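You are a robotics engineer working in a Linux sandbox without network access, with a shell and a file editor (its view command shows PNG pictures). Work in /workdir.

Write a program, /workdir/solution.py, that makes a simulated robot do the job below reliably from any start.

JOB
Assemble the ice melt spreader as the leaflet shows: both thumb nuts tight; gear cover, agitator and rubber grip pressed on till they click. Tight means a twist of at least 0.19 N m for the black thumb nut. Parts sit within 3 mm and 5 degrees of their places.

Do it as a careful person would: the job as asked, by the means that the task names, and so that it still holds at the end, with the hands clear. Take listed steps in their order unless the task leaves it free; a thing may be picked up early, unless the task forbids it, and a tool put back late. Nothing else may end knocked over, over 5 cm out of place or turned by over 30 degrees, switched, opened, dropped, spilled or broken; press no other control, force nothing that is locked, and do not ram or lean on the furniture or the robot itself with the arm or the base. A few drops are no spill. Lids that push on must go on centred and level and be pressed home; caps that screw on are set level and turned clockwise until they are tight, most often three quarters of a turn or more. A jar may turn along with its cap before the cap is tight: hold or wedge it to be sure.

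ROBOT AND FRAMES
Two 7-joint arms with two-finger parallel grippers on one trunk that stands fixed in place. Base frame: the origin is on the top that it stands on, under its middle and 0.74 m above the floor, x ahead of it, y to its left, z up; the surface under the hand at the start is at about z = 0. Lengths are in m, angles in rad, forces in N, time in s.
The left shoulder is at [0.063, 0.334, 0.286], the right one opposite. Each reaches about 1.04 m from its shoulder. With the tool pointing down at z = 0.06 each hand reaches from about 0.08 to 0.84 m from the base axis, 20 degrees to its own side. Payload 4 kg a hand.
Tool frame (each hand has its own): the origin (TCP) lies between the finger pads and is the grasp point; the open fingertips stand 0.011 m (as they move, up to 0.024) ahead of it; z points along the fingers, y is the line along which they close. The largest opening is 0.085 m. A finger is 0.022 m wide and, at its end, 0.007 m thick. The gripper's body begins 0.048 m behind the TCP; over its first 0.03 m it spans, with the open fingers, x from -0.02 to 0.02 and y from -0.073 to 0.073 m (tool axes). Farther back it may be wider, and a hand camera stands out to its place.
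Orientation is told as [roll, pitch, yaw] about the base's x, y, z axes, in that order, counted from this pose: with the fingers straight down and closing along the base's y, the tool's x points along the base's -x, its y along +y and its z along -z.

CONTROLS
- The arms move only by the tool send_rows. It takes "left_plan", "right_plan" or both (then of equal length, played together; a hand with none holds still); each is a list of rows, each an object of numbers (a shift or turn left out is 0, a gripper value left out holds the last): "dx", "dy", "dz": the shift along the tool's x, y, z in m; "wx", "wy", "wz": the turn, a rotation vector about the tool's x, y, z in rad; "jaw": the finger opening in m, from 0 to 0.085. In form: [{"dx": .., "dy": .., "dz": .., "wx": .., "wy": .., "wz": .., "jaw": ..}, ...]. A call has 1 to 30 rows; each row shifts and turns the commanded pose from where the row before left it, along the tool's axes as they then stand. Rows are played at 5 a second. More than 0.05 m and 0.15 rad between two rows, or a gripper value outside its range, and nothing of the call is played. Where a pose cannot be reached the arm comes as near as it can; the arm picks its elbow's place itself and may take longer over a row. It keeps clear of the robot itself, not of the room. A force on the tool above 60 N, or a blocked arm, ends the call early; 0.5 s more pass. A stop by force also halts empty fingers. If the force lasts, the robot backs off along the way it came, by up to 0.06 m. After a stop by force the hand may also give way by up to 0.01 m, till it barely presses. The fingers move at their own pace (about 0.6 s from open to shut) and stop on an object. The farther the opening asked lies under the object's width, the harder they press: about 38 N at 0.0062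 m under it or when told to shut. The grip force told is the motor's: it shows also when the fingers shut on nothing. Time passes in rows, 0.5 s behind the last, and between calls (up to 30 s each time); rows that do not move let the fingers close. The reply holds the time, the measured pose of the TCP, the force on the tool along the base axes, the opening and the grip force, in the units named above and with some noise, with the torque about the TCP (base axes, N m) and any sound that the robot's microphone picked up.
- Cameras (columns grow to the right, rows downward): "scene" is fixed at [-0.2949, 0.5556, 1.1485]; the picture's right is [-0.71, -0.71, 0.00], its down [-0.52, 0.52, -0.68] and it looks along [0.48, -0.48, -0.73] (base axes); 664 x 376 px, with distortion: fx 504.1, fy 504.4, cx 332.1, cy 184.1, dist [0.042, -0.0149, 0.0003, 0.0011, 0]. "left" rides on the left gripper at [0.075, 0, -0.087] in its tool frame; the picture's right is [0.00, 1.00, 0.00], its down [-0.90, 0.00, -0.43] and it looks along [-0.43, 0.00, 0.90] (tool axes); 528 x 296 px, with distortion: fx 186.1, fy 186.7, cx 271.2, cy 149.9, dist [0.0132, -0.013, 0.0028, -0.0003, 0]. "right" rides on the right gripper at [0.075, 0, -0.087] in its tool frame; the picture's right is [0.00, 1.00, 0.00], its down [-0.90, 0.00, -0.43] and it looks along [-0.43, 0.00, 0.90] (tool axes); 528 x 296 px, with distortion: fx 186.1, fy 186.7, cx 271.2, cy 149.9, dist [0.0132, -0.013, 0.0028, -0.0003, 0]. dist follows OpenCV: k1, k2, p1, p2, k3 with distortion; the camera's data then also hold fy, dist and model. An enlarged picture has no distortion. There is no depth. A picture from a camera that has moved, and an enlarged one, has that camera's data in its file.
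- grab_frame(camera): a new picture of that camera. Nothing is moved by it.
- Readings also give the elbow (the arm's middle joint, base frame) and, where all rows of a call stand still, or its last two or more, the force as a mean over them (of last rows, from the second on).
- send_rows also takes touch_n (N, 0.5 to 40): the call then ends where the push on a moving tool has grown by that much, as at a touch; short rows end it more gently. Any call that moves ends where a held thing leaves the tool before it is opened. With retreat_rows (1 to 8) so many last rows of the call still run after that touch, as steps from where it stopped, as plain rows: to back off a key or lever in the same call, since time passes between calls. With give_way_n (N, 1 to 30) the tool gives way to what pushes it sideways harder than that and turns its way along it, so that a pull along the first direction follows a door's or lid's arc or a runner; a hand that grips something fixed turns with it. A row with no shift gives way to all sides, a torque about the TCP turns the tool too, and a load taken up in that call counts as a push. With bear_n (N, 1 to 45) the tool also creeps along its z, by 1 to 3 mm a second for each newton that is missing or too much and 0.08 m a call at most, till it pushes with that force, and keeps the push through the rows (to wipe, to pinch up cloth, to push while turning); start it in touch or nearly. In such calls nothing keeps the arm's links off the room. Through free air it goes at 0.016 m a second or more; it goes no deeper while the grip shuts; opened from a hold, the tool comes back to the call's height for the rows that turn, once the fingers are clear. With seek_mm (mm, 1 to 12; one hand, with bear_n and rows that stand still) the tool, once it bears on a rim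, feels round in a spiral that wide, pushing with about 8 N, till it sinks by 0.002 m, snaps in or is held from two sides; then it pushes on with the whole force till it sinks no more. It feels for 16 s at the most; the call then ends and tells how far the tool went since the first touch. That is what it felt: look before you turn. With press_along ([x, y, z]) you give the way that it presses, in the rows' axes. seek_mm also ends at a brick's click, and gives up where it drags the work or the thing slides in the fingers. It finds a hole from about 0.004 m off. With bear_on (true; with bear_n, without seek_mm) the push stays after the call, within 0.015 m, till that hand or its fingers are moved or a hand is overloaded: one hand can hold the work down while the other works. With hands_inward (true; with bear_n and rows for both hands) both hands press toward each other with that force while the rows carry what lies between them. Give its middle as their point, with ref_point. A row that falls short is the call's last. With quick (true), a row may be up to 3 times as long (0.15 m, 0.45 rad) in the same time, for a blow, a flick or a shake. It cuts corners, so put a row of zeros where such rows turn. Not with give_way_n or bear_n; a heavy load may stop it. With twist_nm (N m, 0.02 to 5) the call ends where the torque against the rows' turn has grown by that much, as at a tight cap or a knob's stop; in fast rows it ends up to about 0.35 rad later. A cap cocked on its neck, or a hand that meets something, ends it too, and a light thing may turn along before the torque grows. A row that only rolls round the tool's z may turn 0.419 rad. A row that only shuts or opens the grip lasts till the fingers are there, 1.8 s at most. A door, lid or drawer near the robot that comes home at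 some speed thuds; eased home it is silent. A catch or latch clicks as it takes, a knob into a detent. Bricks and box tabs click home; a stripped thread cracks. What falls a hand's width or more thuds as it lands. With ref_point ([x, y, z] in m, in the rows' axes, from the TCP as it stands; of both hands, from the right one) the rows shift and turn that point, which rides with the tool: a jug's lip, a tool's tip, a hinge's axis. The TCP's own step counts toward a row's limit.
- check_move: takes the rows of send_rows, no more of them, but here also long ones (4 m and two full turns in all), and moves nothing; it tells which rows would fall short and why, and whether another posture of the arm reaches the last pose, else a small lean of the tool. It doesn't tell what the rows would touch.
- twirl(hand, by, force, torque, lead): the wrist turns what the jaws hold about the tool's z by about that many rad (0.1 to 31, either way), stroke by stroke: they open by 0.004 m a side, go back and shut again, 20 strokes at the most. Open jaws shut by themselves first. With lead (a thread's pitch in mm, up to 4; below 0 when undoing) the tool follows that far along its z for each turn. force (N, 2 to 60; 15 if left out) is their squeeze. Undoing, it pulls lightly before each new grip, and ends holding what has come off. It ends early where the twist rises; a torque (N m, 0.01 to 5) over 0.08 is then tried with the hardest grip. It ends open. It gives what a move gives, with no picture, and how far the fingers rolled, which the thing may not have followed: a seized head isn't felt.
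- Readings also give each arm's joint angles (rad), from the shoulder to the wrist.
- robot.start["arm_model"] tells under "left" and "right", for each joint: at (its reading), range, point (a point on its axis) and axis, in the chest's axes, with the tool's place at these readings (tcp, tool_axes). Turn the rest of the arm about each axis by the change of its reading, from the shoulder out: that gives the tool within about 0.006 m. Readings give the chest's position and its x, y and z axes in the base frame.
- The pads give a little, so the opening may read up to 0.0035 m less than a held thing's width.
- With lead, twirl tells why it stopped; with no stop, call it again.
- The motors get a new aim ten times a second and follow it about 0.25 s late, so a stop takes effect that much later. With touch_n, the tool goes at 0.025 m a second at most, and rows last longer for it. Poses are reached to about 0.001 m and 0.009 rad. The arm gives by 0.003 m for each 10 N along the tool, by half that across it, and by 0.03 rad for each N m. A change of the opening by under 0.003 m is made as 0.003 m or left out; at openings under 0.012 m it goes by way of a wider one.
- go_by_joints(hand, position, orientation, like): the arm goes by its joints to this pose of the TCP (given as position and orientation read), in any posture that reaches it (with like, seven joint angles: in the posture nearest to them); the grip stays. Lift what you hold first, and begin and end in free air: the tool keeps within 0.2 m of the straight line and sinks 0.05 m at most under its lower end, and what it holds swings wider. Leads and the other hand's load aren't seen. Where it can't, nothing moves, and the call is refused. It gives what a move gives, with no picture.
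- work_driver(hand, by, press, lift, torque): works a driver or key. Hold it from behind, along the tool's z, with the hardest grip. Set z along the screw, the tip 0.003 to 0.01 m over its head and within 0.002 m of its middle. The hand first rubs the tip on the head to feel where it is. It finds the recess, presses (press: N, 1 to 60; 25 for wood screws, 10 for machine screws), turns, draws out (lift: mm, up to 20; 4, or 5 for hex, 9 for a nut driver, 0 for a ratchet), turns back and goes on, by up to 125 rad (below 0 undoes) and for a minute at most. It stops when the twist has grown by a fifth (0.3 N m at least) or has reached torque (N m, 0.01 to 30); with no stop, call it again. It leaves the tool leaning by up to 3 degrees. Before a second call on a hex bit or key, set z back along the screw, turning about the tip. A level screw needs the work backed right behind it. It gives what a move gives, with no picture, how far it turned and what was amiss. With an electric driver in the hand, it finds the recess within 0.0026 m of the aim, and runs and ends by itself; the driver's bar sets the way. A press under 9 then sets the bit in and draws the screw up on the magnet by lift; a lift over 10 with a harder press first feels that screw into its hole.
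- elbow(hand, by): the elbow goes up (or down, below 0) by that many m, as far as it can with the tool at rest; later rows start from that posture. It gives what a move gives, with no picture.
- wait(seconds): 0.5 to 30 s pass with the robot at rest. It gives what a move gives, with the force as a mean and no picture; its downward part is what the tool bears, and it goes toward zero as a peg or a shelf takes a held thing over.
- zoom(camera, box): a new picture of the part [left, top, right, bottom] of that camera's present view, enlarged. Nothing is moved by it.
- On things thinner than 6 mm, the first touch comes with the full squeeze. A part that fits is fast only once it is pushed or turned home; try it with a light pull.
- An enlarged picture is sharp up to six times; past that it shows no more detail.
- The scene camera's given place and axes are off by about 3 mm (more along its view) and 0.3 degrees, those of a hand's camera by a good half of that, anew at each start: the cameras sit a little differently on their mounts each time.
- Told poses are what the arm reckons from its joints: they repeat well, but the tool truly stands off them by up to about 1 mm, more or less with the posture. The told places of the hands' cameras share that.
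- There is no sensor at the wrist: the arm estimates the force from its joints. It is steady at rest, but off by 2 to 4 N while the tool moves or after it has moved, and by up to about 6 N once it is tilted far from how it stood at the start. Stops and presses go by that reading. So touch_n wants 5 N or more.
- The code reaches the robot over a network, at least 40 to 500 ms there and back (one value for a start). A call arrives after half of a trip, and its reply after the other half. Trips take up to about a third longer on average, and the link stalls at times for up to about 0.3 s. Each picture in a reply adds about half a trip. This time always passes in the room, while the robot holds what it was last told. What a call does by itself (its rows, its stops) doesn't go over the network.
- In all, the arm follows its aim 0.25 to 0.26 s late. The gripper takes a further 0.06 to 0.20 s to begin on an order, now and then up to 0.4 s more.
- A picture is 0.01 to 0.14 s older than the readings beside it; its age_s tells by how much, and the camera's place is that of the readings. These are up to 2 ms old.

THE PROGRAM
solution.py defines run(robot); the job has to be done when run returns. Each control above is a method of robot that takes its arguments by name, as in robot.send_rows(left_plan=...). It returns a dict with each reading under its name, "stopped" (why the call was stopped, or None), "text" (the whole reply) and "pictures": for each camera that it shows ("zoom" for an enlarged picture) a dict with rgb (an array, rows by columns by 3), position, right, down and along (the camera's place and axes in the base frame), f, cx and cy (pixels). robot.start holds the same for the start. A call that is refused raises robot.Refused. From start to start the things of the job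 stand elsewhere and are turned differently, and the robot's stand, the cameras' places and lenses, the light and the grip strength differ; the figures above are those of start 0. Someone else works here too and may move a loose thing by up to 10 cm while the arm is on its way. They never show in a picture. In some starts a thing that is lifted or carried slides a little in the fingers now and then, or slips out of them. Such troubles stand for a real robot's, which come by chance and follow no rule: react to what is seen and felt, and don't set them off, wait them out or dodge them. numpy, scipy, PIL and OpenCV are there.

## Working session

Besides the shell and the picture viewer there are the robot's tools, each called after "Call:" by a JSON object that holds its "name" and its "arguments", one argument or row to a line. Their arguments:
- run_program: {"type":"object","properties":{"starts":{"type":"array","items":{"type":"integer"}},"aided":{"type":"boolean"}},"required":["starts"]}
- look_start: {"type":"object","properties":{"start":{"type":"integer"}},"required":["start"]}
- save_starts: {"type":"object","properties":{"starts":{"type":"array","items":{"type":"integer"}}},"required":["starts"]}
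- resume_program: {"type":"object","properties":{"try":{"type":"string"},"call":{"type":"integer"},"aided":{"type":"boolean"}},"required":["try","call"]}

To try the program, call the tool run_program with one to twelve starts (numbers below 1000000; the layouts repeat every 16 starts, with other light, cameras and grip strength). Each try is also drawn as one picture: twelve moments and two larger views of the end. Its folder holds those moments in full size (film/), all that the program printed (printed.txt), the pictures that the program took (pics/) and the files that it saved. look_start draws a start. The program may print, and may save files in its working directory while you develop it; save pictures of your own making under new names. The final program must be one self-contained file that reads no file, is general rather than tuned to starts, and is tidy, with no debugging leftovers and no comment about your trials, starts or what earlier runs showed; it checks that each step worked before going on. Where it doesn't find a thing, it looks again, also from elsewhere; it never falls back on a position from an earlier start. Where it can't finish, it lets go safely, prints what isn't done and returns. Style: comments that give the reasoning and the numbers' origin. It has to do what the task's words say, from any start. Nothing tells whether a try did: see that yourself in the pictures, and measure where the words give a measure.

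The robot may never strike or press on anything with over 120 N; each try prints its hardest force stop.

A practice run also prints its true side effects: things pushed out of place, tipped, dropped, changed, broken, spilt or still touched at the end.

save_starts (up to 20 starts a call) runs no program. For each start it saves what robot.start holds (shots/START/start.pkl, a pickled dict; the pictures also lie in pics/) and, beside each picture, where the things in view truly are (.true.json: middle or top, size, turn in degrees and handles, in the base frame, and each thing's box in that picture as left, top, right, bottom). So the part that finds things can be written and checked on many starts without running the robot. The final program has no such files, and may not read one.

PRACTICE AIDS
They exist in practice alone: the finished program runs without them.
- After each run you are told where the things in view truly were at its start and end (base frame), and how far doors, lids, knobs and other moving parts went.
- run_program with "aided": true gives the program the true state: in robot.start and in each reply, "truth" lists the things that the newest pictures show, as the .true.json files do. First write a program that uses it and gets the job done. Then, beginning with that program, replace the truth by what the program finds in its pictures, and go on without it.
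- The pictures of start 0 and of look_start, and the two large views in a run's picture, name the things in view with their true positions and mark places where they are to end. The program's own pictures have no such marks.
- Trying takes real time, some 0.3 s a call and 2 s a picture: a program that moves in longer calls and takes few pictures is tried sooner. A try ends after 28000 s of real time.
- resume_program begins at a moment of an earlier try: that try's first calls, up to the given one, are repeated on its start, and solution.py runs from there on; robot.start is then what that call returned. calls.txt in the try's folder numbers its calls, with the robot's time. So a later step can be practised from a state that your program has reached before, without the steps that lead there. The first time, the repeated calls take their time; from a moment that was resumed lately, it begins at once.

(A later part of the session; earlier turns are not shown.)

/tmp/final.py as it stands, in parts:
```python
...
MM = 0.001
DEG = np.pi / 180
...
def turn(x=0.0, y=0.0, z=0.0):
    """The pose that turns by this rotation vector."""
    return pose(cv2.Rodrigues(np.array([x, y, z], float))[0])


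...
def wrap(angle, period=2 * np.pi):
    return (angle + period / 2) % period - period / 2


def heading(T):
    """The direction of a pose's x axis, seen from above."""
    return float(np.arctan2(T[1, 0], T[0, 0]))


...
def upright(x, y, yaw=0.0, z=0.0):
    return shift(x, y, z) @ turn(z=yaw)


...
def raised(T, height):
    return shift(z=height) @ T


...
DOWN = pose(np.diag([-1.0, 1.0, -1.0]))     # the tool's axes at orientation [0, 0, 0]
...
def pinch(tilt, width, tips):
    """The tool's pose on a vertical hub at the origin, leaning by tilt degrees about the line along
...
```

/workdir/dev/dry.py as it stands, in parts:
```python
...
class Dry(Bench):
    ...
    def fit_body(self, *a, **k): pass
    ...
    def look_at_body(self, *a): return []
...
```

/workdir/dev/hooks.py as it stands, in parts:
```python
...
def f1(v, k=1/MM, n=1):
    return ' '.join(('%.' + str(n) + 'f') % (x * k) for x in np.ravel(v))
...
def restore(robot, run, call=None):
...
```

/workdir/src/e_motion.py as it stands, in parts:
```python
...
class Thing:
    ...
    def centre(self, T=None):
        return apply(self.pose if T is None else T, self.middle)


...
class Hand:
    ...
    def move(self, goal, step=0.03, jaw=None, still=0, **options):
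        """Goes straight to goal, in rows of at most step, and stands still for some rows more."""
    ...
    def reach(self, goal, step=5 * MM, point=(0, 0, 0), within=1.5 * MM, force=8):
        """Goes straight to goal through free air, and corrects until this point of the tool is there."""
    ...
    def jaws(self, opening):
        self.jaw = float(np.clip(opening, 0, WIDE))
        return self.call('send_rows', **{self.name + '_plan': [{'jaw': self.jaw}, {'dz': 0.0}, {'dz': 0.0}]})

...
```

```bash
cd /workdir && cat src/b_parts.py | sed -n 1,140p
```

```text
# ---------------------------------------------------------------- the parts
# Sizes in millimetres, measured on the parts. The body's origin is on the table under the spindle's
# bushing; its x axis points to the crank. A part that stands has its origin at its foot.

POSTS = [(-52, -40), (-52, 40), (52, -40), (52, 40)]
STUDS = [(-52, -40), (52, 40)]
GRIP_POST = (-104, 0)


def body_shape():
    s = Shape(2.5).box(-63, 71, -49, 49, 1, 21).box(-123, -63, -18, 18, 1, 21)
    for at in POSTS:
        s.tube(5.8, 50, 110, at).tube(6.5, 21, 50, at, wall=False).ring(5.8, 110, at)
        if at in STUDS:
            s.tube(4, 110, 121, at).ring(4, 120.8, at).ring(3.1, 122, at)
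        else:
            s.tube(3.8, 110, 116.5, at).ring(3.8, 116.4, at)
    s.tube(8.8, 30, 109, GRIP_POST).ring(7, 111.3, GRIP_POST)
    # The gearbox's walls and the fork, each with a notch for the crank's axle.
    for y in (-1, 1):
        s.box(-26, 40, 27 * y, 31 * y, 21, 56).box(35.5, 40, 4.5 * y, 31 * y, 21, 56)
        s.box(65.3, 70.4, 4.5 * y, 10 * y, 21, 56).loop(65.3, 70.4, 4.6 * y, 10 * y, 56)
        s.line((35.4, 7 * y, 55.8), (35.4, 26 * y, 55.8)).line((39.8, 7 * y, 55.8), (39.8, 30 * y, 55.8))
        s.line((-22, 27 * y, 55.8), (35, 27 * y, 55.8)).line((-26, 31 * y, 55.4), (39, 31 * y, 55.4))
    s.box(-26, -22.5, -31, 31, 21, 56).box(35.5, 40, -5, 5, 21, 46).box(65.3, 70.4, -5, 5, 21, 46)
    s.line((-22.5, -26, 55.8), (-22.5, 26, 55.8)).line((-26.2, -30, 55.8), (-26.2, 30, 55.8))
    return s.tube(7.8, 21, 35, hole=4.6, wall=False).ring(7.8, 35).ring(5.3, 35)


def spindle_shape(faces=(19,)):
    """The teeth are outlined on these faces of the gear; the lower one shows only while the spindle lies."""
    s = Shape(2.0).tube(3.95, 19, 114).tube(3.95, 0, 10).tube(10, 10, 19, wall=False).ring(3.9, 19.2)
    s.tube(3.95, 114, 117, top=2.8, wall=False).ring(4, 114).ring(2.8, 117)
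    s.spacing = 0.8 * max(len(faces), 1)
    s.teeth(12, 9.9, 12.6, faces)
    return s.ring(3.9, 0).tube(11.5, 10, 19, wall=False) if len(faces) > 1 else s


def crank_shape():
    """z runs along the axle from the gear's outer face, x along the arm to the knob."""
    s = Shape(1.5).tube(19.8, 0, 5.1, wall=False).tube(4, 5.5, 62)
    s.tube(6.9, 14, 19).ring(6.9, 14).ring(6.9, 19).tube(6.9, 26, 47).ring(6.7, 26).ring(6.7, 46.8)
    s.box(-5.5, 41, -5.4, 5.4, 62, 66).line((-5.5, -4, 63), (-5.5, 4, 63))
    for y, z in itertools.product((-5.3, 5.3), (62.4, 65.6)):
        s.line((-4, y, z), (28, y, z))
    return s.tube(7.6, 69, 88, (36, 0)).tube(7.6, 88, 91, (36, 0), top=5.6).ring(5.6, 91, (36, 0))


def cover_shape():
    """Its origin lies under the boss; the slot for the crank's axle is on +x."""
    s = Shape(2.0).box(-29, 43.4, -34, 34, 24, 26).loop(-29, 43.4, -34, 34, 25.8, 2).loop(-29, 43.4, -34, 34, 0, 2)
    s.box(-29, -27, -34, 34, 0, 26).box(41.4, 43.4, -34, 34, 0, 26)
    s.box(-29, 43.4, 32, 34, 0, 26).box(-29, 43.4, -34, -32, 0, 26)
    for x, y in itertools.product((-28.8, 43.2), (-33.8, 33.8)):
        s.line((x, y, 1), (x, y, 25))
    return s.tube(10.9, 26, 36, hole=4.5).ring(10.8, 35.8).ring(4.8, 35.8)


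def spinner_shape():
    s = Shape(2.0).tube(44, 0, 2.5, wall=False).ring(44, 2.3)
    s.tube(10, 2.5, 22, hole=4.3).ring(9.9, 21.8).ring(4.3, 22)
    s.box(-43.5, 43.5, -1, 1, 2, 10.5).box(-1, 1, -43.5, 43.5, 2, 10.5)
    for a, b in itertools.product((-1, 1), (-1, 1)):
        s.line((12 * a, b, 10.5), (43 * a, b, 10.5)).line((b, 12 * a, 10.5), (b, 43 * a, 10.5))
    return s


def deck_shape():
    s = Shape(2.5).box(-62, 62, -50, 50, 0, 4).loop(-62, 62, -50, 50, 3.8, 8)
    s.tube(28.5, 4, 17, hole=26).ring(28.6, 16.8).ring(26, 16.8).ring(4.8, 4.2)
    for at in POSTS:
        s.ring(4.55, 4.2, at)
    return s


def nut_shape():
    """The brass insert shows from below only."""
    return Shape(1.0).tube(12.4, 0, 15, hole=4).ring(12.4, 14.8).ring(4.3, 15).ring(12.1, 0).ring(7.6, 0).ring(4, 0)


def flow_disc_shape():
    s = Shape(1.5).tube(25, 0, 3, wall=False).ring(25.1, 2.8).ring(4.85, 3, (0, 17)).ring(4.85, 3, (0, -17))
    return s.tube(8.3, 3, 19, hole=4.3).ring(8.3, 18.8).ring(4.5, 19)


def agitator_shape():
    """Its bore shows from below only."""
    s = Shape(1.0).tube(8.4, 0, 18).ring(8.1, 17.7).ring(8.4, 0.3).ring(4.2, 0).box(-22, 22, -1.5, 1.5, 0.5, 7.2)
    for a, y, z in itertools.product((-1, 1), (-1.5, 1.5), (0.8, 7.1)):
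        s.line((10 * a, y, z), (21.5 * a, y, z)).line((22 * a, 0, z), (22 * a, y, z))
    return s


def grip_shape():
    """Its origin is the middle of the open end."""
    s = Shape(2.0).tube(14.7, 0, 86.2, hole=10).tube(14.3, 86.2, 89.5, top=11.6)
    return s.ring(14.4, 0).ring(10, 0).ring(14.3, 86.2).ring(11.6, 89.4)


def hopper_shape():
    s = Shape(3.0).tube(32, 0, 14, hole=29.3).tube(32, 14, 54.5, hole=29.3, top=62).tube(62, 54.5, 80, hole=59)
    return s.ring(61.9, 79.9).ring(58.9, 80).ring(58.6, 58.2).ring(53.8, 58).ring(32.1, 0).ring(29.4, 0)


def sieve_shape():
    s = Shape(3.0).tube(58, 0, 3, hole=53, wall=False).tube(8, 4, 24).ring(7.8, 23.8)
    for r in (58.1, 52.7, 42.9, 40.9, 31.9, 30, 20.8):
        s.ring(r, 3.6)
    for a, side in itertools.product(np.arange(12) * np.pi / 6, (-1, 1)):
        s.line(*apply(turn(z=a), [(22, side, 3.6), (52, side, 3.6)]))
    return s


def holder_shape():
    s = Shape(2.0).box(-28, 28, -28, 28, 0, 15).loop(-27.8, 27.8, -27.8, 27.8, 14.8, 2).loop(-28, 28, -28, 28, 0, 2)
    for x, y in itertools.product((-27.8, 27.8), repeat=2):
        s.line((x, y, 1), (x, y, 14))
    return s


def rest_shape():
    """The crank's axle lies along x in the notches of the two uprights."""
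    s = Shape(2.0).box(-27, 27, -26, 26, 0, 4).loop(-27, 27, -26, 26, 4, 1)
    for x, y in itertools.product((-9, 21.3), (-1, 1)):
        s.box(x - 2.3, x + 2.3, 5 * y, 16 * y, 4, 54).box(x - 2.3, x + 2.3, 0, 5 * y, 4, 46)
        s.loop(x - 2.3, x + 2.3, 5.5 * y, 16 * y, 54).line((x - 2.3, 16 * y, 6), (x - 2.3, 16 * y, 53))
        s.line((x + 2.3, 16 * y, 6), (x + 2.3, 16 * y, 53))
    return s


def leaflet_shape():
    """The leaflet's board leans back along +x; it is filled with steps that stay just behind its face."""
    s = Shape(12.0).line((-95, -210, 3), (-95, 210, 3)).line((48, -210, 264), (48, 210, 264))
    for x in np.arange(-92, 50, 10):
        s.box(x, 97, -208, 208, 0, (x + 95) * 1.8)
    return s.line((-95, -210, 3), (48, -210, 264)).line((-95, 210, 3), (48, 210, 264))
```

```bash
cd /workdir && awk '/n105 check/,/n106/' runs/084_start365/log.txt | cut -c1-200; tail -30 runs/084_start365/printed.txt | cut -c1-600
```

```text
n105 check s0.95 d 0.7 0.0 0.2 r -1.3 0.8 -0.0
twirled the twist at the wrist rose to the torqu h 0.2 q 1.32 1.16 0.06 0.41 -0.06 1.57 -1.23
  [357] t727 l send_rows {'touch_n': 8} p 239.5 -348.9 143.2 F -2 0 2 Tz 0.04 w 38.7  
  [358] t728 l send_rows {'touch_n': 8} p 238.9 -349.6 143.1 F -2 0 -0 Tz 0.04 w 38.7  
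  [359] t729 l send_rows  p 239.0 -349.6 143.3 F -0 2 2 Tz -0.01 w 38.7  
  [360] t730 l send_rows  p 239.0 -349.5 143.0 F -0 0 1 Tz -0.11 w 38.7  
  [361] t730 l send_rows  p 238.9 -349.5 143.0 F -1 0 1 Tz -0.02 w 38.7  
  [362] t731 l send_rows  p 238.9 -349.5 142.8 F -1 0 1 Tz -0.04 w 38.7  
  [363] t732 l send_rows  p 238.9 -349.5 142.8 F -1 -2 0 Tz 0.00 w 38.7  
  [364] t733 l send_rows  p 238.6 -349.5 142.8 F -1 -1 2 Tz 0.05 w 38.7  
  [365] t734 l send_rows  p 239.2 -349.1 142.9 F -1 3 3 Tz 0.07 w 25.7  
  [366] t736 l send_rows  p 239.3 -349.4 142.9 F -1 4 6 Tz 0.06 w 25.7  
  [367] t736 l send_rows  p 239.3 -349.5 142.8 F -1 2 7 Tz 0.16 w 25.1  
  [368] t737 l send_rows  p 239.6 -349.6 142.7 F -1 2 4 Tz 0.17 w 25.1  
  [369] t738 l send_rows  p 239.7 -349.5 142.7 F 0 2 5 Tz 0.12 w 25.1  
  [370] t739 l send_rows  p 239.8 -349.9 142.7 F 1 2 6 Tz 0.08 w 25.1  
  [371] t740 l send_rows  p 240.0 -349.5 142.7 F -1 2 5 Tz 0.09 w 25.1  
  [372] t740 l send_rows  p 240.3 -349.2 142.7 F 1 2 5 Tz 0.04 w 25.1  
  [373] t741 l send_rows  p 240.2 -349.6 142.7 F 0 2 5 Tz 0.03 w 25.1  
  [374] t742 l send_rows  p 240.5 -349.5 142.7 F 1 1 5 Tz 0.16 w 25.1  
  [375] t743 l send_rows  p 240.7 -349.5 142.7 F 2 -1 4 Tz 0.13 w 25.1  
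  [376] t744 l send_rows  p 240.8 -349.6 142.7 F 0 2 4 Tz 0.12 w 25.1  
  [377] t744 l send_rows  p 240.9 -349.6 142.7 F 1 1 6 Tz -0.01 w 25.1  
  [378] t745 l send_rows  p 241.1 -349.6 142.7 F 2 1 5 Tz 0.00 w 25.1  
  [379] t746 l send_rows  p 241.0 -349.6 142.7 F 2 0 6 Tz -0.11 w 25.1  
  [380] t747 l send_rows  p 241.1 -349.6 142.7 F 2 1 4 Tz -0.08 w 25.1  
  [381] t748 l send_rows  p 241.3 -349.8 142.6 F 2 -1 4 Tz 0.01 w 25.1  
  [382] t748 l send_rows  p 240.8 -349.8 142.6 F 2 -1 4 Tz 0.07 w 25.1  
  [383] t749 l send_rows  p 240.8 -349.9 142.6 F 1 -1 4 Tz 0.09 w 25.1  
grip 32 idle -0.02 twists 0.18 0.19 0.14 0.10 0.11 0.06 0.05 0.18 0.15 0.14 0.01 0.02 -0.09 -0.06 0.03 0.09 Fz 4
  [384] t750 l send_rows  p 240.7 -349.9 142.6 F 2 -1 1 Tz 0.10 w 25.1  
  [385] t752 l send_rows  p 238.8 -349.9 142.5 F -1 1 3 Tz 0.01 w 39.1  
  [386] t756 l send_rows  p 238.9 -349.1 142.3 F 1 -1 2 Tz 0.00 w 39.1  
  [387] t767 l twirl {'by': np.float64(1.7070000000000003), 'force': 12, 'torque': 0.08, 'lead': 1.25} p 240.3 -349.3 143.4 F 1 -1 -0 Tz 0.01 w 38.4 the twist at the wrist rose to the torque asked for
  [388] t768 l send_rows  p 240.3 -349.3 143.4 F 1 -1 -0 Tz 0.01 w 38.4  
  [389] t770 l send_rows  p 240.7 -349.2 143.4 F -1 -2 0 Tz 0.05 w 38.4  
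n106 body s0.18 d -14.8 -0.4 -0.2 r -0.0 0.1 12.8
Mishap: the spreader body is not where it was.
Mishap: no hand can bring the black thumb nut to its place.
Mishap: no hand can bring the black thumb nut to its place.
Mishap: no hand can bring the black thumb nut to its place.
Mishap: no hand can bring the black thumb nut to its place.
Mishap: no hand can bring the black thumb nut to its place.
Mishap: no hand can bring the black thumb nut to its place.
Mishap: no hand can bring the black thumb nut to its place.
Mishap: no hand can bring the black thumb nut to its place.
Mishap: no hand can bring the black thumb nut to its place.
Mishap: no hand can bring the black thumb nut to its place.
Mishap: no hand can bring the black thumb nut to its place.
Given up, as no hand can bring the black thumb nut to its place. Not fitted: black thumb nut, black thumb nut, flow disc, agitator, rubber grip, hopper, lump sieve.
```

```bash
cd /workdir && cat src/f_table.py
```

```text
# ---------------------------------------------------------------- how each part is taken

PAD = 11 * MM       # half the width of a finger
HOVER = 0.09        # the hand's height over a grasp when it takes its first close look
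# A spiral of offsets that covers a circle of 1.2 mm evenly; the middle is tried twice, with a look between.
DITHER = np.array([turn(z=2.4 * i)[:3, 0] * 0.4 * MM * np.sqrt(max(i - 1, 0)) for i in range(11)])


# The tool's pose in the part's frame, the width between the fingers, how poor a choice it is, and
# whether the part can be put in with it or only carried.
Grasp = collections.namedtuple('Grasp', 'pose width cost fits')


def pinch(tilt, width, tips):
    """The tool's pose on a vertical hub at the origin, leaning by tilt degrees about the line along
    which the fingers close, with their lowest corner at the height tips (mm)."""
    T = turn(y=tilt * DEG) @ DOWN
    tip, side = fingertip(width), -np.sign(T[2, 0])
    contact, corner = apply(T, [(side * PAD * abs(np.sin(tilt * DEG)), 0, tip - 5 * MM), (side * PAD, 0, tip)])
    return shift(-contact[0], 0, tips * MM - corner[2]) @ T


def crosswise(tilt, side, width, depth, along, corner=0):
    """The tool's pose across a part that lies with its x axis down. The fingers lean by tilt degrees
    toward the part's -z end and reach depth mm below its axis; their ends lie at z = along mm, or with
    corner = -1 the corner nearer that end does."""
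    T = turn(y=(90 + tilt) * DEG) @ turn(z=np.pi * (side < 0))
    ends = apply(T, [(side * PAD, 0, fingertip(width)), (-side * PAD, 0, fingertip(width))])
    lowest = ends[ends[:, 0].argmax()]
    at = ends[0] if corner else (lowest[0], 0, lowest[2] if abs(tilt) > 20 else ends[:, 2].mean())
    return shift(*(np.array([depth, 0, along]) * MM - at)) @ T


def round_place(z0, z1, width):
    """A place to pinch: points midway between the fingers, so spaced that ten of them make a firm hold,
    the direction in which the fingers close (None: any way across the z axis), and the width."""
    return np.arange(z0 + 0.5, z1)[:, None] * MM * UP, None, width * MM


def flat_place(xs, ys, zs, direction, width, T=np.eye(4)):
    return apply(T, np.array(list(itertools.product(xs, ys, zs))) * MM), T[:3, :3] @ direction, width * MM


class Loose(Thing):
    """A thing that stands loose on the table. It has this colour, and it looks the same again after a
    turn by period degrees (0: after any turn)."""

    plain = 0.72        # the share of its edges that tells it from anything else on the table
    play = (0.7 * MM, 0.004)        # the doubt in its height and its lean while it lies as usual

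    def __init__(self, name, shape, colour, period):
        super().__init__(name, shape)
        self.colour, self.period = colour, period * DEG
        self.lost = True                # it has to be looked for; its last pose tells where to begin
        self.fallen = False             # it may lie any way up
        self.fitted = None              # its pose in the body's frame once it is mounted there
        self.lead = 0.0                 # by what share of its edges its pose has beaten the look-alike

    def mark(self):
        """The points that enclose what has its colour."""
        return self.outline

    def rests(self):
        """The ways in which it may lie on the table, as poses at the origin."""
        return [np.eye(4)]

    def spins(self, rest):
        """Headings to try for it, so close that none of its points moves by over 8 mm between two."""
        period = self.period if lean(rest) < 0.1 else 2 * np.pi
        step = 15 * DEG if self.fallen else min(8 * MM / self.radius, 15 * DEG)
        return np.linspace(0, period, 1 + int(period / step), endpoint=False)

    def freedom(self):
        """How far a fit may move it from a fair guess."""
        height, tilt = (1.5 * MM, 0.05) if self.fallen else self.play
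        return 3 * MM, 3 * MM, height, tilt, tilt, 0.1

    def fit_frame(self, T):
        return shift(*self.centre(T))

    def opening(self, grasp):
        """How far the fingers are opened to take it; within the assembly there is little room."""
        return min(grasp.width + (18 if self.fitted is None else 9) * MM, WIDE)

    def twin(self, T):
        """Another pose in which it looks much like it does at T, if there is one."""
        return None


class Body(Loose):
    placed = False      # whether it has been pushed to a better stand, or needs none
    plain = 0.68        # it has many edges, so chance matches fewer of them

    def twin(self, T):
        return T @ turn(z=np.pi)

    def grasps(self):
        """It can be pushed over the table by the gearbox's flat sides."""
        width = 68 * MM
        return [Grasp(shift(x * MM) @ turn(z=yaw) @ pinch(tilt, width, 38), width, abs(tilt) / 15 + abs(x) / 20, False)
                for x in (-6, 0, 6) for yaw in (0, np.pi) for tilt in (0, 12, -12, 24, -24)]


class Part(Loose):
    """A part that stands on the table and is taken from above by a round hub.

    seat is its pose in the body's frame. width is the hub's, tips the fingertips' height on the part,
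    and guides the heights above its seat at which it meets a shaft, post or rim (all in millimetres)."""

    stands = True
    swing = 0.0         # how far the hand rolls to and fro at the seat
    dip = 4.5 * MM      # how far it is lowered past a guide before it counts as through
    tilts = (0, 15, -15, 30, -30, 45, -45)

    def __init__(self, name, shape, colour, period, seat, width, tips, guides, clicks=False, on_spindle=False):
        super().__init__(name, shape, colour, period)
        self.seat, self.clicks, self.on_spindle = seat, clicks, on_spindle
        self.width, self.tips, self.guides = width * MM, tips, np.array(guides) * MM
        self.clicked = False

    def is_on(self):
        """Whether it is so far on that it is only to be set right, since pulling might lift the body."""
        height = np.inf if self.fitted is None else self.fitted[2, 3] - self.seat[2, 3]
        return self.clicked or height < (self.guides[-1] - 1.5 * MM if self.clicks else 5 * MM)

    def usable(self, hold):
        """Whether it can be put in while it has this pose in the tool frame."""
        return True

    def grasps(self):
        return [Grasp(turn(z=yaw) @ pinch(tilt, self.width, self.tips), self.width, abs(tilt) / 15, True)
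                for tilt in self.tilts for yaw in np.arange(24) * 15 * DEG]

    def seats(self):
        """The poses in the body's frame that all count as its seat."""
        return [self.seat @ turn(z=a) for a in np.arange(0, 2 * np.pi - 1e-6, self.period or 15 * DEG)]

    def asides(self, guide):
        """Where it is tried at a guide, one after the other, as offsets in the body's frame. The spindle's
        chamfer finds a hole from 1.5 mm off, so the tries may lie farther apart there."""
        return DITHER * (2.5 if self.on_spindle and guide == self.guides[0] else 1)

    def misses(self, T):
        """Other poses in which it may have come to rest when it was meant to take the pose T."""
        return []

    def lying(self, T):
        """Its pose when it lies as usual on the bare table, at the place and heading of T."""
        return upright(*T[:2, 3], heading(T))

    def squeezed(self, direction, width):
        """Its shape between fingers that close along this direction and stand so far apart."""
        return self.shape

    # -- after a fall

    def fall(self):
        self.lost, self.fallen, self.fitted, self.pose = True, True, None, self.lying(self.pose)

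    def resting(self, tilt, spin=0.0):
        """The pose at the origin in which it touches the table, with this lean and this roll."""
        T = turn(y=tilt) @ turn(z=spin)
        return raised(T, -apply(T, self.corners)[:, 2].min())

    def tumbles(self):
        """Poses in which it touches the table, about 15 degrees apart."""
        step = 15 * DEG
        counts = {tilt: max(1, round(self.period * np.sin(tilt) / step)) for tilt in np.arange(13) * step}
        return [self.resting(tilt, self.period * i / count) for tilt, count in counts.items() for i in range(count)]

    def tipped(self, T):
        """By what angle it is tipped from lying as usual, at the pose T."""
        usual = self.lying(T)
        return np.arccos(min(T[2, :3] @ usual[2, :3], 1)) if self.period else abs(lean(T) - lean(usual))

    def bulk(self):
        """Points spread evenly through its solids."""
        points = np.random.default_rng(0).uniform(self.corners.min(0), self.corners.max(0), (20000, 3))
        return points[self.shape.distance(points) == 0][:1000]

    def outcome(self, T):
        """By what angle it ends tipped if it is let go at the pose T, and topples till its middle lies lowest."""
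        up, arms = T[2, :3], self.bulk.mean(0) - self.corners
        for _ in range(40):
            tries = unit(up + grid(0.06, 0.03, np.eye(3)))
            up = tries[(arms @ tries.T).max(0).argmin()]
        return round(self.tipped(self.resting(np.arccos(up[2]), np.arctan2(up[1], -up[0]))), 1)

    def stages(self, T):
        """The ways to put it down from the pose T, the best first: as usual, part of the way there (leaning
        so little that it tips upright, or on its side), and lastly just as it is."""
        spins = [roll(T), *np.arange(0, 2 * np.pi, np.pi / (2 if self.period else 4))]
        sides = [self.resting(tilt * DEG, spin) for tilt in (30, 55, 90) for spin in spins]
        nearer = [side for side in sides if max(self.tipped(side), self.outcome(side)) < self.tipped(T) - 0.3]
        return [self.lying(T), *sorted(nearer, key=self.outcome), self.resting(lean(T), roll(T))]

    def places(self):
        return [round_place(0, self.corners[:, 2].max() / MM, self.width / MM)]

    def turning(self, A, B):
        """Grasps that suit it both at the pose A and at the pose B. The fingers close along a line that
        is nearly level at both, and the hand leans by about half of the turn at each, 66 degrees at most."""
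        downs, found = -np.array([A[2, :3], B[2, :3]]), []
        around = [turn(z=roll(A) + angle)[1, :3] for angle in np.arange(24) * 15 * DEG]
        for points, direction, width in self.places():
            for y in around if direction is None else (direction, -direction):
                skew, middle = np.abs(downs @ y).max(), unit(np.cross(y, np.cross(downs.sum(0), y)))
                for angle in (0, 12, -12, 24, -24) if skew < 0.45 else ():
                    z = apply(turn(*y * angle * DEG), middle)
                    tilt = np.arccos(min(1, (downs @ z).min()))
                    if tilt < 66 * DEG:
                        axes = pose(np.c_[np.cross(y, z), y, z])
                        found += self.pinches(Grasp(axes, width, tilt / (30 * DEG) + 5 * skew, False), points, downs)
        return found

    def pinches(self, grasp, points, downs):
        """The grasp, shifted to where it holds these points best, or nothing. With each of the directions
        in downs pointing down, the fingers stay off the table and the hand comes down clear of the part."""
        local, half = points @ grasp.pose[:3, :3], self.opening(grasp) / 2
        tips = local.mean(0) + grid(np.ptp(local, axis=0).max() / 2 + 18 * MM, 2 * MM, np.eye(3)[::2])
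        across, behind = local[:, 0] - tips[:, :1], tips[:, 2:] - local[:, 2]
        held = (np.abs(across) < PAD - MM) & (behind > MM) & (behind < 30 * MM)
        count = held.sum(1)
        # The best hold has its points in the middle of the pads, 8 mm behind their ends.
        astray = np.hypot((across * held).sum(1), ((behind - 8 * MM) * held).sum(1)) / np.maximum(count, 1)
        costs = 3 * np.maximum(1 - count / min(10, len(points)), 0) + astray / (15 * MM)
        own = downs @ grasp.pose[:3, :3]
        room = (self.corners @ downs.T).max(0) - tips @ own.T - np.abs(own) @ (PAD, half + 8 * MM, 0)
        good = np.flatnonzero((room.min(1) > 1.5 * MM) & (count >= min(4, len(points))))
        shut, wide = hand_balls(round(grasp.width + 6 * MM, 3)), hand_balls(round(2 * half, 3))
        for i in good[np.argsort(costs[good])]:
            T = grasp.pose @ shift(*tips[i] - fingertip(grasp.width) * UP)
            # The higher the hand, the less well does it know where the part is.
            way = [(shut, T, 1.5 * MM)] + [(wide, shift(*-down * height) @ T, min(1.5 * MM + 0.1 * height, 4 * MM))
                                           for height in np.arange(0, HOVER, 8 * MM) for down in downs]
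            if all(np.all(self.shape.distance(apply(at, balls[:, :3])) > balls[:, 3] + air) for balls, at, air in way):
                return [grasp._replace(pose=T, cost=grasp.cost + costs[i])]
        return []


class Spindle(Part):
    """It cannot stand by itself. Once it has left its holder, it goes in straight from where it lies."""

    def fall(self):
        self.set_shape(spindle_shape((10, 19)))
        self.plain, self.play = 0.62, (0.7 * MM, 0.01)      # bare steel mirrors the table
        super().fall()

    def lying(self, T):
        """It lies on its gear and on its upper end."""
        return upright(*T[:2, 3], bearing(T)) @ self.resting(94.5 * DEG, roll(T))

    def places(self):
        return [round_place(z - 8, z + 8, 8) for z in (50, 70, 90)]

    def grasps(self):
        if lean(self.pose) < 1:
            return super().grasps()
        erecting = [grasp._replace(fits=True) for grasp in self.turning(self.pose, np.eye(4))]
        return self.turning(self.pose, self.pose) + erecting


class Cover(Part):
    """Its boss twists in the fingers at the first touch, and the skirt fits within a degree only. So it
    is taken across its flat sides, by a hand that leans out of the spindle's way."""

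    def grasps(self):
        sides = [Grasp(shift(x * MM) @ turn(z=yaw) @ pinch(tilt, 68 * MM, 9), 68 * MM,
                       abs(x - 5) / 15 + abs(tilt) / 40, True)
                 for x in (-9, -3, 3, 9, 15, 21) for yaw in (0, np.pi) for tilt in (12, -12, 20, -20, 28, -28, 36, -36)]
        return sides + [grasp._replace(cost=grasp.cost + 5) for grasp in super().grasps()]

    def places(self):
        heights = range(2, 25, 4)
        return [flat_place(range(-8, 22, 4), [0], heights, (0, 1, 0), 68), round_place(27, 36, 22),
                flat_place([7.2], [-18, -14, -10, 10, 14, 18], heights, (1, 0, 0), 72.4)]

    def twin(self, T):
        return nudge(T, (0, 0, 0, 0, 0, np.pi), T @ shift(*self.middle))


class Nut(Part):
    """The wrist can turn it only if the fingers stand along its axis."""

    plain = 0.62        # its knurled rim is no clean edge
    swing = 1.2

    def grasps(self):
        return [grasp._replace(fits=grasp.cost == 0) for grasp in super().grasps()]

    def is_on(self):
        return self.fitted is not None and self.fitted[2, 3] - self.seat[2, 3] < self.guides[0] + 2 * MM

    def usable(self, hold):
        return lean(hold @ DOWN) < 4 * DEG and norm(hold[:2, 3]) < 2.5 * MM


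class FlowDisc(Part):
    def places(self):
        return [round_place(0, 3, 50), round_place(3, 19, 16.6)]


class Agitator(Part):
    def places(self):
        return [round_place(8, 18, 16.8), flat_place([0], [0], range(1, 8), (1, 0, 0), 44)]


class Hopper(Part):
    """It is wider than the jaws open, so they pinch the wall of its rim."""

    def grasps(self):
        return [Grasp(turn(z=yaw) @ shift(y=side * 60.5 * MM) @ pinch(tilt, self.width, self.tips), self.width,
                      abs(tilt) / 15, True)
                for tilt in self.tilts[:5] for side in (-1, 1) for yaw in np.arange(24) * 15 * DEG]

    def places(self):
        return [round_place(0, 14, 64)] + [flat_place([0], [60.5], np.arange(62, 80, 1.5), (0, 1, 0), 3, turn(z=a))
                                           for a in np.arange(24) * 15 * DEG]


class Crank(Part):
    """It is taken by the flat sides of its arm: anywhere else the hand would meet the body's posts."""

    play = (1.5 * MM, 0.05)
    stands = False
    dip = 8 * MM        # its collars meet the gearbox's wall first, and its axle the notches 3 mm lower

    def mark(self):
        return self.outline[self.outline[:, 2] > 68 * MM]       # only its knob is red

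    def rests(self):
        return [self.lying(turn(y=90 * DEG)), shift(z=50 * MM) @ turn(y=90 * DEG)]

    def lying(self, T):
        """Out of its rest it lies on its gear and its knob, and its axle rises by 21 degrees."""
        return upright(*T[:2, 3], bearing(T), 18.5 * MM) @ turn(y=69 * DEG)

    def asides(self, guide):
        """The round axle finds the notches by itself, but the collars leave the wall only 1.2 mm a side."""
        return np.array([0, -0.9, 0.9, 0])[:, None] * (MM, 0, 0)

    def stages(self, T):
        """Let go part of the way there, it rolls over onto its side."""
        return [self.lying(T), self.resting(lean(T), roll(T))]

    def misses(self, T):
        """It may lie in the fork with a collar on top of the wall."""
        return [nudge(T, (0, 0, 0, 0, 9 * DEG, 0), T @ shift(z=52 * MM))]

    def grasps(self):
        # With side 1 the camera looks down on the gear. The pad's corner stays 3 mm off the fork.
        found = [Grasp(crosswise(tilt, side, self.width, 14, 58.5, -1), self.width,
                       abs(tilt - 20) / 15 + 1.5 * (side < 0), True)
                 for tilt in (0, 10, 20, 30, 40) for side in (1, -1)]
        # Just to move it, the round sleeve on its axle allows the hand to lean any way.
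        return found + [Grasp(turn(z=spin * DEG) @ crosswise(tilt, side, self.width, 10, 37), self.width,
                              1 + abs(tilt - 20) / 20 + abs(spin) / 20, False)
                        for tilt in (-25, -10, 5, 20, 35, 50) for side in (1, -1) for spin in (0, -18, 18, -35, 35)]

    def places(self):
        gear = grid(18 * MM, 2.5 * MM) + 2.75 * MM * UP
        return [round_place(27, 46, 14.5), (gear, UP, 5.5 * MM)]


class Grip(Part):
    """It lies on its side (its x axis down) and has to stand, so the tool leans halfway at both ends."""

    play = (0.7 * MM, 0.01)
    stands = False

    def rests(self):
        return [self.lying(turn(y=90 * DEG))]

    def lying(self, T):
        return upright(*T[:2, 3], bearing(T), 14.5 * MM) @ turn(y=90 * DEG)

    def twin(self, T):
        return nudge(T, (0, 0, 0, np.pi, 0, 0), T @ shift(*self.middle))

    def squeezed(self, direction, width):
        """The hollow rubber goes oval over its whole length."""
        return Group([(self.shape, pose(np.eye(3) - (1 - width / (29.4 * MM)) * np.outer(direction, direction)))])

    def grasps(self):
        # Only a hold near the closed end keeps the hand above the body while the grip is pressed home.
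        return [Grasp(turn(z=spin * DEG) @ crosswise(tilt, side, self.width, 5.5 if spin else 11.5, along), self.width,
                      abs(tilt - 45) / 20 + (60 - along) / 30 + abs(spin) / 15 + 0.5 * (side < 0),
                      tilt > 20 and along > 40)
                for tilt in (45, 35, 55, 25, 10, -10, -30) for along in (60, 45, 28) for side in (1, -1)
                for spin in (0, -15, 15)]


def part_list():
    """The parts in the leaflet's order."""

    def at(z, xy=(0, 0)):
        return shift(xy[0] * MM, xy[1] * MM, z * MM)

    return [
        Spindle('gear spindle', spindle_shape(), 'plain', 30, at(25.2), 8, 92, [9.8]),
        Crank('gear crank', crank_shape(), 'red', 360, at(50, (15.25, 0)) @ turn(y=90 * DEG), 14.5, 0, [11.5]),
        Cover('gear cover', cover_shape(), 'plain', 360, at(50), 22, 27.8, [68.5, 6], clicks=True, on_spindle=True),
        Part('spinner disc', spinner_shape(), 'orange', 90, at(86), 20, 12.5, [56.5], on_spindle=True),
        Part('hopper deck', deck_shape(), 'plain', 180, at(110), 57, 6.5, [32, 12], on_spindle=True),
        *[Nut('black thumb nut', nut_shape(), 'plain', 0, at(114, stud), 25, 3, [8]) for stud in STUDS],
        FlowDisc('flow disc', flow_disc_shape(), 'yellow', 180, at(114), 16.6, 8, [28], on_spindle=True),
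        Agitator('agitator', agitator_shape(), 'red', 180, at(133), 16.8, 9, [9], clicks=True, on_spindle=True),
        Grip('rubber grip', grip_shape(), 'plain', 0, at(28, GRIP_POST), 28, 0, [83], clicks=True),
        Hopper('hopper', hopper_shape(), 'blue', 0, at(114), 3, 65, [13]),
        Part('lump sieve', sieve_shape(), 'mesh', 30, at(172), 16, 9, [22]),
    ]
```

```bash
cd /workdir && cat dev/tail12.py; cat dev/build.sh; ls dev; sed -n 1,200p dev/devlib.py 2>/dev/null | head -120
```

```text
def run(robot):
    b = restore(robot, '080_start341', 368)
    nut = b.parts[5]
    nut.fall()
    b.fit(nut)
    b.withdraw()
#!/bin/bash
# build.sh tail.py : the sources plus a development tail
cd /workdir; cat src/[a-y]_*.py dev/hooks.py $1 > solution.py; python3 -m py_compile solution.py && echo built
base.py
build.sh
dry.py
ed.py
final.py
fl.sh
hooks.py
lg.sh
lib.py
masks.py
meas.py
mont.py
off.py
off_prop.py
show.py
sum.sh
t1.py
t10.py
t2.py
t3.py
t4.py
t5.py
t6.py
t7.py
t8.py
t9.py
tail0.py
tail1.py
tail10.py
tail11.py
tail12.py
tail13.py
tail2.py
tail3.py
tail4.py
tail5.py
tail6.py
tail7.py
tail8.py
tail9.py
tail9_held.py
```

```bash
cd /workdir && cat dev/hooks.py; cat dev/ed.py; cat dev/tail5.py | head -70
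```

```text
import pickle, os, time, traceback
LOG = open('log.txt', 'w')
STATE = dict(calls=0, pics=0, truth={}, notes=0)
def say(*a):
    print(*a, file=LOG, flush=True)
def log(*a):
    print(*a, file=LOG, flush=True)
def f1(v, k=1/MM, n=1):
    return ' '.join(('%.' + str(n) + 'f') % (x * k) for x in np.ravel(v))
def trace(hand, control, arguments, reply):
    STATE['calls'] += 1; snapshot()
    if (control in ('zoom', 'grab_frame') or control == 'wait' and arguments['seconds'] == 0.5) and len(reply.get('heard', '')) == 0: return
    if control in ('zoom', 'grab_frame'): return print(f"  [{STATE['calls']}] picture heard {reply['heard']}", file=LOG, flush=True)
    opts = {k: (np.round(v, 2).tolist() if isinstance(v, list) else v) for k, v in arguments.items() if not k.endswith('_plan') and k not in ('position', 'orientation', 'like', 'hand')}
    extra = {k: v for k, v in reply.items() if not k.startswith(('left_', 'right_', 'chest', 'left joints', 'right joints', 'stopped')) and k not in ('t', 'text', 'pictures', 'truth', 'stopped')}
    print(f"  [{STATE['calls']}] t{reply['t']:.0f} {hand.name[0]} {control} {opts or ''} p {f1(hand.tool[:3,3])} F {f1(hand.force,1,0)} Tz {reply[hand.name+'_torque'][2]:.2f} w {hand.width/MM:.1f} {str(reply['stopped'] or '').split('; the commanded')[0].replace('the force on the tool changed by as much as was asked', 'TOUCH')} {extra or ''}", file=LOG, flush=True)
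def keep(view, picture):
    STATE['pics'] += 1
    view.number = STATE['pics']
def note(label, share, T, before, views, shape, others, point=(0, 0, 0), axes=np.eye(4)):
    STATE['notes'] += 1
    d = (apply(T, point) - apply(before, point)) @ axes[:3, :3]; r = rotvec(T @ inv(before)) @ axes[:3, :3]
    print(f"n{STATE['notes']} {label} s{share:.2f} d {f1(d)} r {f1(r, 1/DEG)}", file=LOG, flush=True)
    vs = [dict(rgb=cv2.imencode('.png', v.rgb)[1], pose=v.pose, f=v.f, centre=v.centre, screens=[(pack(s), t) for s, t in v.screens]) for v in views]
    pickle.dump(dict(label=label, T=T, before=before, views=vs, shape=pack(shape), others=[(pack(s), t) for s, t in others], axes=axes), open(f"n{STATE['notes']}.pkl", 'wb'))
def pack(s):
    if isinstance(s, Group): return [(pack(m), T) for m, T, _ in s.members]
    return {k: v for k, v in s.__dict__.items() if 'tags' not in k}
def truth_pose(t):
    x, y, z = t['centre']; yaw = t['yaw'] * DEG; n = t['name']
    if n == 'spreader body': return upright(x, y, yaw) @ shift(.026)
    if n == 'gear cover': return upright(x, y, yaw) @ shift(-.0075)
    if n == 'gear spindle': return upright(x, y, yaw, .005)
    if n == 'rubber grip': return upright(x, y, yaw, .0145) @ turn(y=90 * DEG) @ shift(0, 0, -.045)
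    if n == 'gear crank': return upright(x, y, yaw, z) @ turn(y=(90 - t['tilt']) * DEG) @ shift(-.0115, 0, -.046)
    if n == 'spreader leaflet': return upright(x, y, yaw + 90 * DEG)
    return upright(x, y, yaw)
def seed(bench, truth):
    truth = list(truth)
    for thing in bench.room.things:
        for t in truth:
            if t['name'] == thing.name and thing.pose is None:
                thing.pose = truth_pose(t); thing.lost = False; truth.remove(t); break
    L = bench.leaflet.pose
    if L is not None:
        bench.room.wall = L @ shift(.12)
def load_truth(robot):
    """the layouts repeat, so the saved starts tell where things are"""
    import json, glob
    n = int(STATE.get('layout', -1))
    if 'truth' in robot.start: STATE['truth0'] = list(robot.start['truth'])
    else: return
    body = [t for t in STATE['truth0'] if t['name'] == 'spreader leaflet'][0]
    for f in glob.glob('/workdir/shots/*/pics/*.true.json'):
        ts = json.load(open(f))['things']
        if any(t['name'] == body['name'] and t['centre'] == body['centre'] for t in ts): STATE['truth0'] += ts
def against(thing, T):
    """error against the start truth, if there is any"""
    ts = [t for t in STATE.get('truth0', []) if t['name'] == thing.name]
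    if not ts: return f1(thing.centre(T), n=0) + ' yaw %.0f' % (heading(T) / DEG)
    G = min(map(truth_pose, ts), key=lambda G: norm(thing.centre(G) - thing.centre(T)))
    r = rotvec(T @ inv(G)); p = getattr(thing, 'period', 2 * np.pi)
    a = wrap(r[2], p) if p else (np.arccos(np.clip(T[:3, 2] @ G[:3, 2], -1, 1)))
    return 'err ' + f1(thing.centre(T) - thing.centre(G), n=0) + ' yaw %.0f' % (a / DEG)
def stuck(h, wanted):
    load = h.held and (h.held, h.hold)
    say('STUCK start %.1f goal %.1f' % tuple(h.clearance(q, h.width, load=load) / MM for q in (h.q, wanted[0])), 'spots', len(h.other.retreats([q for q in wanted if q is not None])), f1(h.q, 1, 2), '|', f1(wanted[0], 1, 2), '|', f1(h.other.q, 1, 2))
def snapshot():
    b = STATE.get('bench')
    if b is None: return
    if 'states' not in STATE:
        STATE['states'] = open('states.pkl', 'wb'); pickle.dump({k: v for k, v in b.robot.start.items()}, STATE['states'])
    s = dict(call=STATE['calls'], wall=b.room.wall, things=[(t.pose, getattr(t, 'fitted', None), t.margin) for t in b.room.things],
             hands=[(h.mount, h.held and b.parts.index(h.held), h.hold) for h in b.hands],
             more=dict(busy=b.hands.index(b.busy), pushed=b.body.placed, lost=[getattr(t, 'lost', None) for t in b.room.things], clicked=[p.clicked for p in b.parts],
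                       hands=[(h.first_hold, h.grasp and tuple(h.grasp), h.jaw) for h in b.hands]))
    pickle.dump(s, STATE['states']); STATE['states'].flush()
class Shim:
    def __init__(self, robot, start): self._r, self.start = robot, start
    def __getattr__(self, k): return getattr(self._r, k)
def restore(robot, run, call=None):
    if call is None:    # the last call that had ended by now
        import re
        call = max(int(m[1]) for m in re.finditer(r'\[(\d+)\] t(\d+) ', open(f'/workdir/runs/{run}/log.txt').read()) if int(m[2]) <= round(robot.start['t']))
    f = open(f'/workdir/runs/{run}/states.pkl', 'rb'); start = pickle.load(f); last = None
    while True:
        try: s = pickle.load(f)
        except EOFError: break
        last = s
        if s['call'] > call: break
    b = Bench(Shim(robot, start)); b.room.wall = last['wall']
    for t, (T, fitted, margin) in zip(b.room.things, last['things']):
        t.pose, t.margin, t.lost = T, margin, T is None
        if isinstance(t, Part): t.fitted = fitted
    r = robot.wait(seconds=0.5)
    for h, (mount, held, hold) in zip(b.hands, last['hands']):
        h.note(r); h.calibrated = True; h.mount, h.held, h.hold, h.aim, h.jaw = mount, None if held is None else b.parts[held], hold, h.tool, h.width
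        if h.held: h.first_hold, h.grasp, h.jaw, b.busy = hold, Grasp(inv(hold), h.held.width, 0, True), max(h.width - 0.009, 0), h; h.note(r)
    m = last.get('more')
    if m:
        b.busy, b.body.placed = b.hands[m['busy']], True
        for t, lost in zip(b.room.things, m['lost']): t.lost = lost
        for p, c in zip(b.parts, m['clicked']): p.clicked = c
        for h, (fh, g, jaw) in zip(b.hands, m['hands']): h.first_hold, h.grasp, h.jaw = fh, g and Grasp(*g), jaw
    else:
        for p in b.parts: p.clicked = p.clicks and p.fitted is not None
    if b.parts[1].fitted is not None: b.parts[0].set_shape(spindle_shape(faces=()))
    STATE['calls'] = call + 1; STATE['bench'] = b
    return b
def aim_camera(hand, point, azimuth, elevation, distance, roll=0.0):
    """tool pose whose camera looks at point"""
    d = -np.array([np.cos(azimuth) * np.cos(elevation), np.sin(azimuth) * np.cos(elevation), np.sin(elevation)])
    out = []
    for up in (1, -1):
        x = unit(np.cross(d, UP)) * up; y = np.cross(d, x)
        C = pose(np.c_[x, y, d], np.array(point) - d * distance) @ turn(x=roll)
        out.append(C @ inv(hand.mount))
    return out
def side_views(b, hand, point, azimuths, elevation, distance, border, shape, T, label='side'):
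    views = []
    for a in azimuths:
        for G in [G for r in (0, 0.3, -0.3) for G in aim_camera(hand, point, a * DEG, elevation * DEG, distance, r)]:
            q = hand.arm.solve(G, 0.15)
            if q is None or hand.clearance(q, hand.width) < 0.015: continue
            try: hand.travel(G)
            except Trouble as e: continue
            views.append(hand.look(point, border)); break
    note(label, 0, T, T, views, shape, ())
    say(label, len(views), 'views')
def brief(r):
    return {k: v for k, v in r.items() if not k.startswith(('left_', 'right_', 'chest')) and k not in ('text', 'pictures', 'truth')}
def dropped(hand, part, reply):
    b = STATE.get('bench')
    say('DROPPED', part.name, 'at', f1(part.centre(), n=0), 'from body', f1(apply(inv(b.body.pose), part.centre()), n=0), [f.name for f in traceback.extract_stack()[-7:-2]])
    for c in ('scene', hand.name):
        hand.robot.wait(seconds=1); STATE['calls'] += 2
        for t in hand.robot.grab_frame(camera=c).get('truth', []):
            if t['name'] == part.name: say('  LANDED', c, f1(t['centre'], n=0), 'tilt', t.get('tilt'), 'yaw', t['yaw'])
def sub(f,a,b,n=1):
    f=f if '/' in f else [g for g in __import__('glob').glob('/workdir/src/'+f+'_*.py')][0]
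    s=open(f).read(); assert s.count(a)>=1,(f,a); open(f,'w').write(s.replace(a,b) if n==0 else s.replace(a,b,n))
def between_marks(f,a,b,new):
    f=f if '/' in f else [g for g in __import__('glob').glob('/workdir/src/'+f+'_*.py')][0]
    s=open(f).read(); i=s.index(a); j=s.index(b,i) if b else len(s); open(f,'w').write(s[:i]+new+s[j:])

def run(robot):
    b = Bench(robot); STATE['bench'] = b; load_truth(robot); seed(b, STATE['truth0'])
    for h in b.hands: h.calibrate()
    hand, grasp, T = b.better_stand()
    T = shift(0, -0.02) @ spun(T, 20 * DEG, b.body.centre(T))
    b.push_body(hand, grasp, T)
    say(f1((b.body.pose - T)[:3, 3]), (heading(b.body.pose) - heading(T)) / DEG)
```

```bash
cd /workdir && cat > dev/tail12.py <<'EOF'

def trial(b, hand, nut, depth, count, tips, angle=0.099):
    first = heading(hand.aim @ DOWN)
    axis = (b.body.pose @ nut.seat)[:3, 3]
    hand.reach(upright(*axis[:2], first, axis[2]) @ pinch(0, nut.width, tips), within=0.6 * MM)
    def stroke():
        hand.move(hand.aim @ turn(z=angle))
        return hand.twist
    idle = [stroke() for _ in range(4)]
    z0, f0 = hand.tool[2, 3], hand.force[2]
    hand.jaws(0)
    hand.move(raised(hand.aim, -depth * MM), step=1.5 * MM)
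    z1, f1_ = hand.tool[2, 3], hand.force[2]
    tw, fs = [], []
    for _ in range(count):
        tw.append(stroke() - np.mean(idle)); fs.append(hand.force[2])
    z2 = hand.tool[2, 3]
    hand.move(raised(hand.aim, depth * MM), step=1.5 * MM)
    hand.jaws(nut.width + 14 * MM)
    hand.move(hand.aim @ turn(z=-angle * (count + 4)))
    before = b.body.pose
    b.fit_body(b.look_at_body(hand, nut.centre()), 12 * MM)
    print(f'depth {depth} idle', f1(idle, 1, 2), 'z', f1([z1 - z0, z2 - z0]), 'F', f1([f0, f1_] + fs, 1, 0), 'tw', f1(tw, 1, 2), 'turned %.1f' % (wrap(heading(b.body.pose) - heading(before)) / DEG))

def run(robot):
    b = restore(robot, '084_start365', 358)
    nut = b.parts[5]; hand = b.hands[0]
    for depth in (7, 5, 3):
        trial(b, hand, nut, depth, 5, 8)
EOF
dev/build.sh dev/tail12.py
```

```text
built
```

Call:
{"name": "resume_program", "arguments": {
  "try": "084_start365",
  "call": 358
}}

```text
start 365: the program ran to its end; ended at 787 s after 55 calls; force stops 0; side effects: none; picture: runs/085_start365/film.png
truly, at the start (base frame, m): spreader body middle [0.265, -0.3, 0.061], turned 3.0 degrees; gear spindle middle [0.543, -0.023, 0.064], turned -121.0 degrees; gear crank middle [0.189, -0.394, 0.025], turned 179.0 degrees; spinner disc middle [0.254, 0.085, 0.011], turned 139.0 degrees; hopper deck middle [0.409, 0.108, 0.009], turned 175.0 degrees; flow disc middle [0.371, -0.019, 0.01], turned -125.0 degrees; hopper middle [0.576, -0.663, 0.04], turned -145.0 degrees; lump sieve middle [0.28, -0.572, 0.012], turned -119.0 degrees; gear cover middle [0.35, -0.119, 0.018], turned 40.0 degrees; black thumb nut middle [0.21, -0.035, 0.008], turned -33.0 degrees; black thumb nut middle [0.444, -0.147,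 0.008], turned 119.0 degrees; agitator middle [0.492, -0.208, 0.009], turned 102.0 degrees; rubber grip middle [0.423, -0.482, 0.015], turned -84.0 degrees; crank rest middle [0.51, -0.447, 0.027], turned -90.0 degrees; spreader leaflet middle [0.671, -0.313, 0.133], turned -86.0 degrees; spindle holder middle [0.543, -0.023, 0.008], turned -121.0 degrees
truly, at the end (base frame, m): spreader body middle [0.289, -0.337, 0.061], turned -44.0 degrees; gear spindle middle [0.308, -0.355, 0.084], turned 166.0 degrees; gear crank middle [0.352, -0.397, 0.038], turned -44.0 degrees; spinner disc middle [0.308, -0.355, 0.097], turned -133.0 degrees; hopper deck middle [0.307, -0.355, 0.119], turned -44.0 degrees; flow disc middle [0.371, -0.019, 0.01], turned -125.0 degrees; hopper middle [0.576, -0.663, 0.04], turned -145.0 degrees; lump sieve middle [0.28, -0.572, 0.012], turned -119.0 degrees; gear cover middle [0.313, -0.36, 0.068], turned -44.0 degrees; black thumb nut middle [0.21, -0.035, 0.008], turned -33.0 degrees; black thumb nut middle [0.243, -0.348, 0.121], turned 23.0 degrees; agitator middle [0.492, -0.208, 0.009], turned 102.0 degrees; rubber grip middle [0.423, -0.482, 0.015], turned -84.0 degrees; crank rest middle [0.51, -0.447, 0.027], turned -90.0 degrees; spreader leaflet middle [0.671, -0.313, 0.133], turned -86.0 degrees
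depth 7 idle -0.01 0.00 0.11 0.07 z 0.1 0.0 F 2 9 8 11 10 8 9 tw 0.06 0.19 0.10 -0.07 0.13 turned -12.9
depth 5 idle 0.09 0.02 0.01 0.01 z 0.0 -0.7 F 2 9 8 8 6 7 7 tw 0.05 0.04 0.11 0.07 0.14 turned -14.9
depth 3 idle 0.02 -0.04 0.00 -0.10 z -0.9 -0.8 F 2 4 4 5 6 5 4 tw 0.32 0.38 0.12 0.04 0.11 turned -20.9
```

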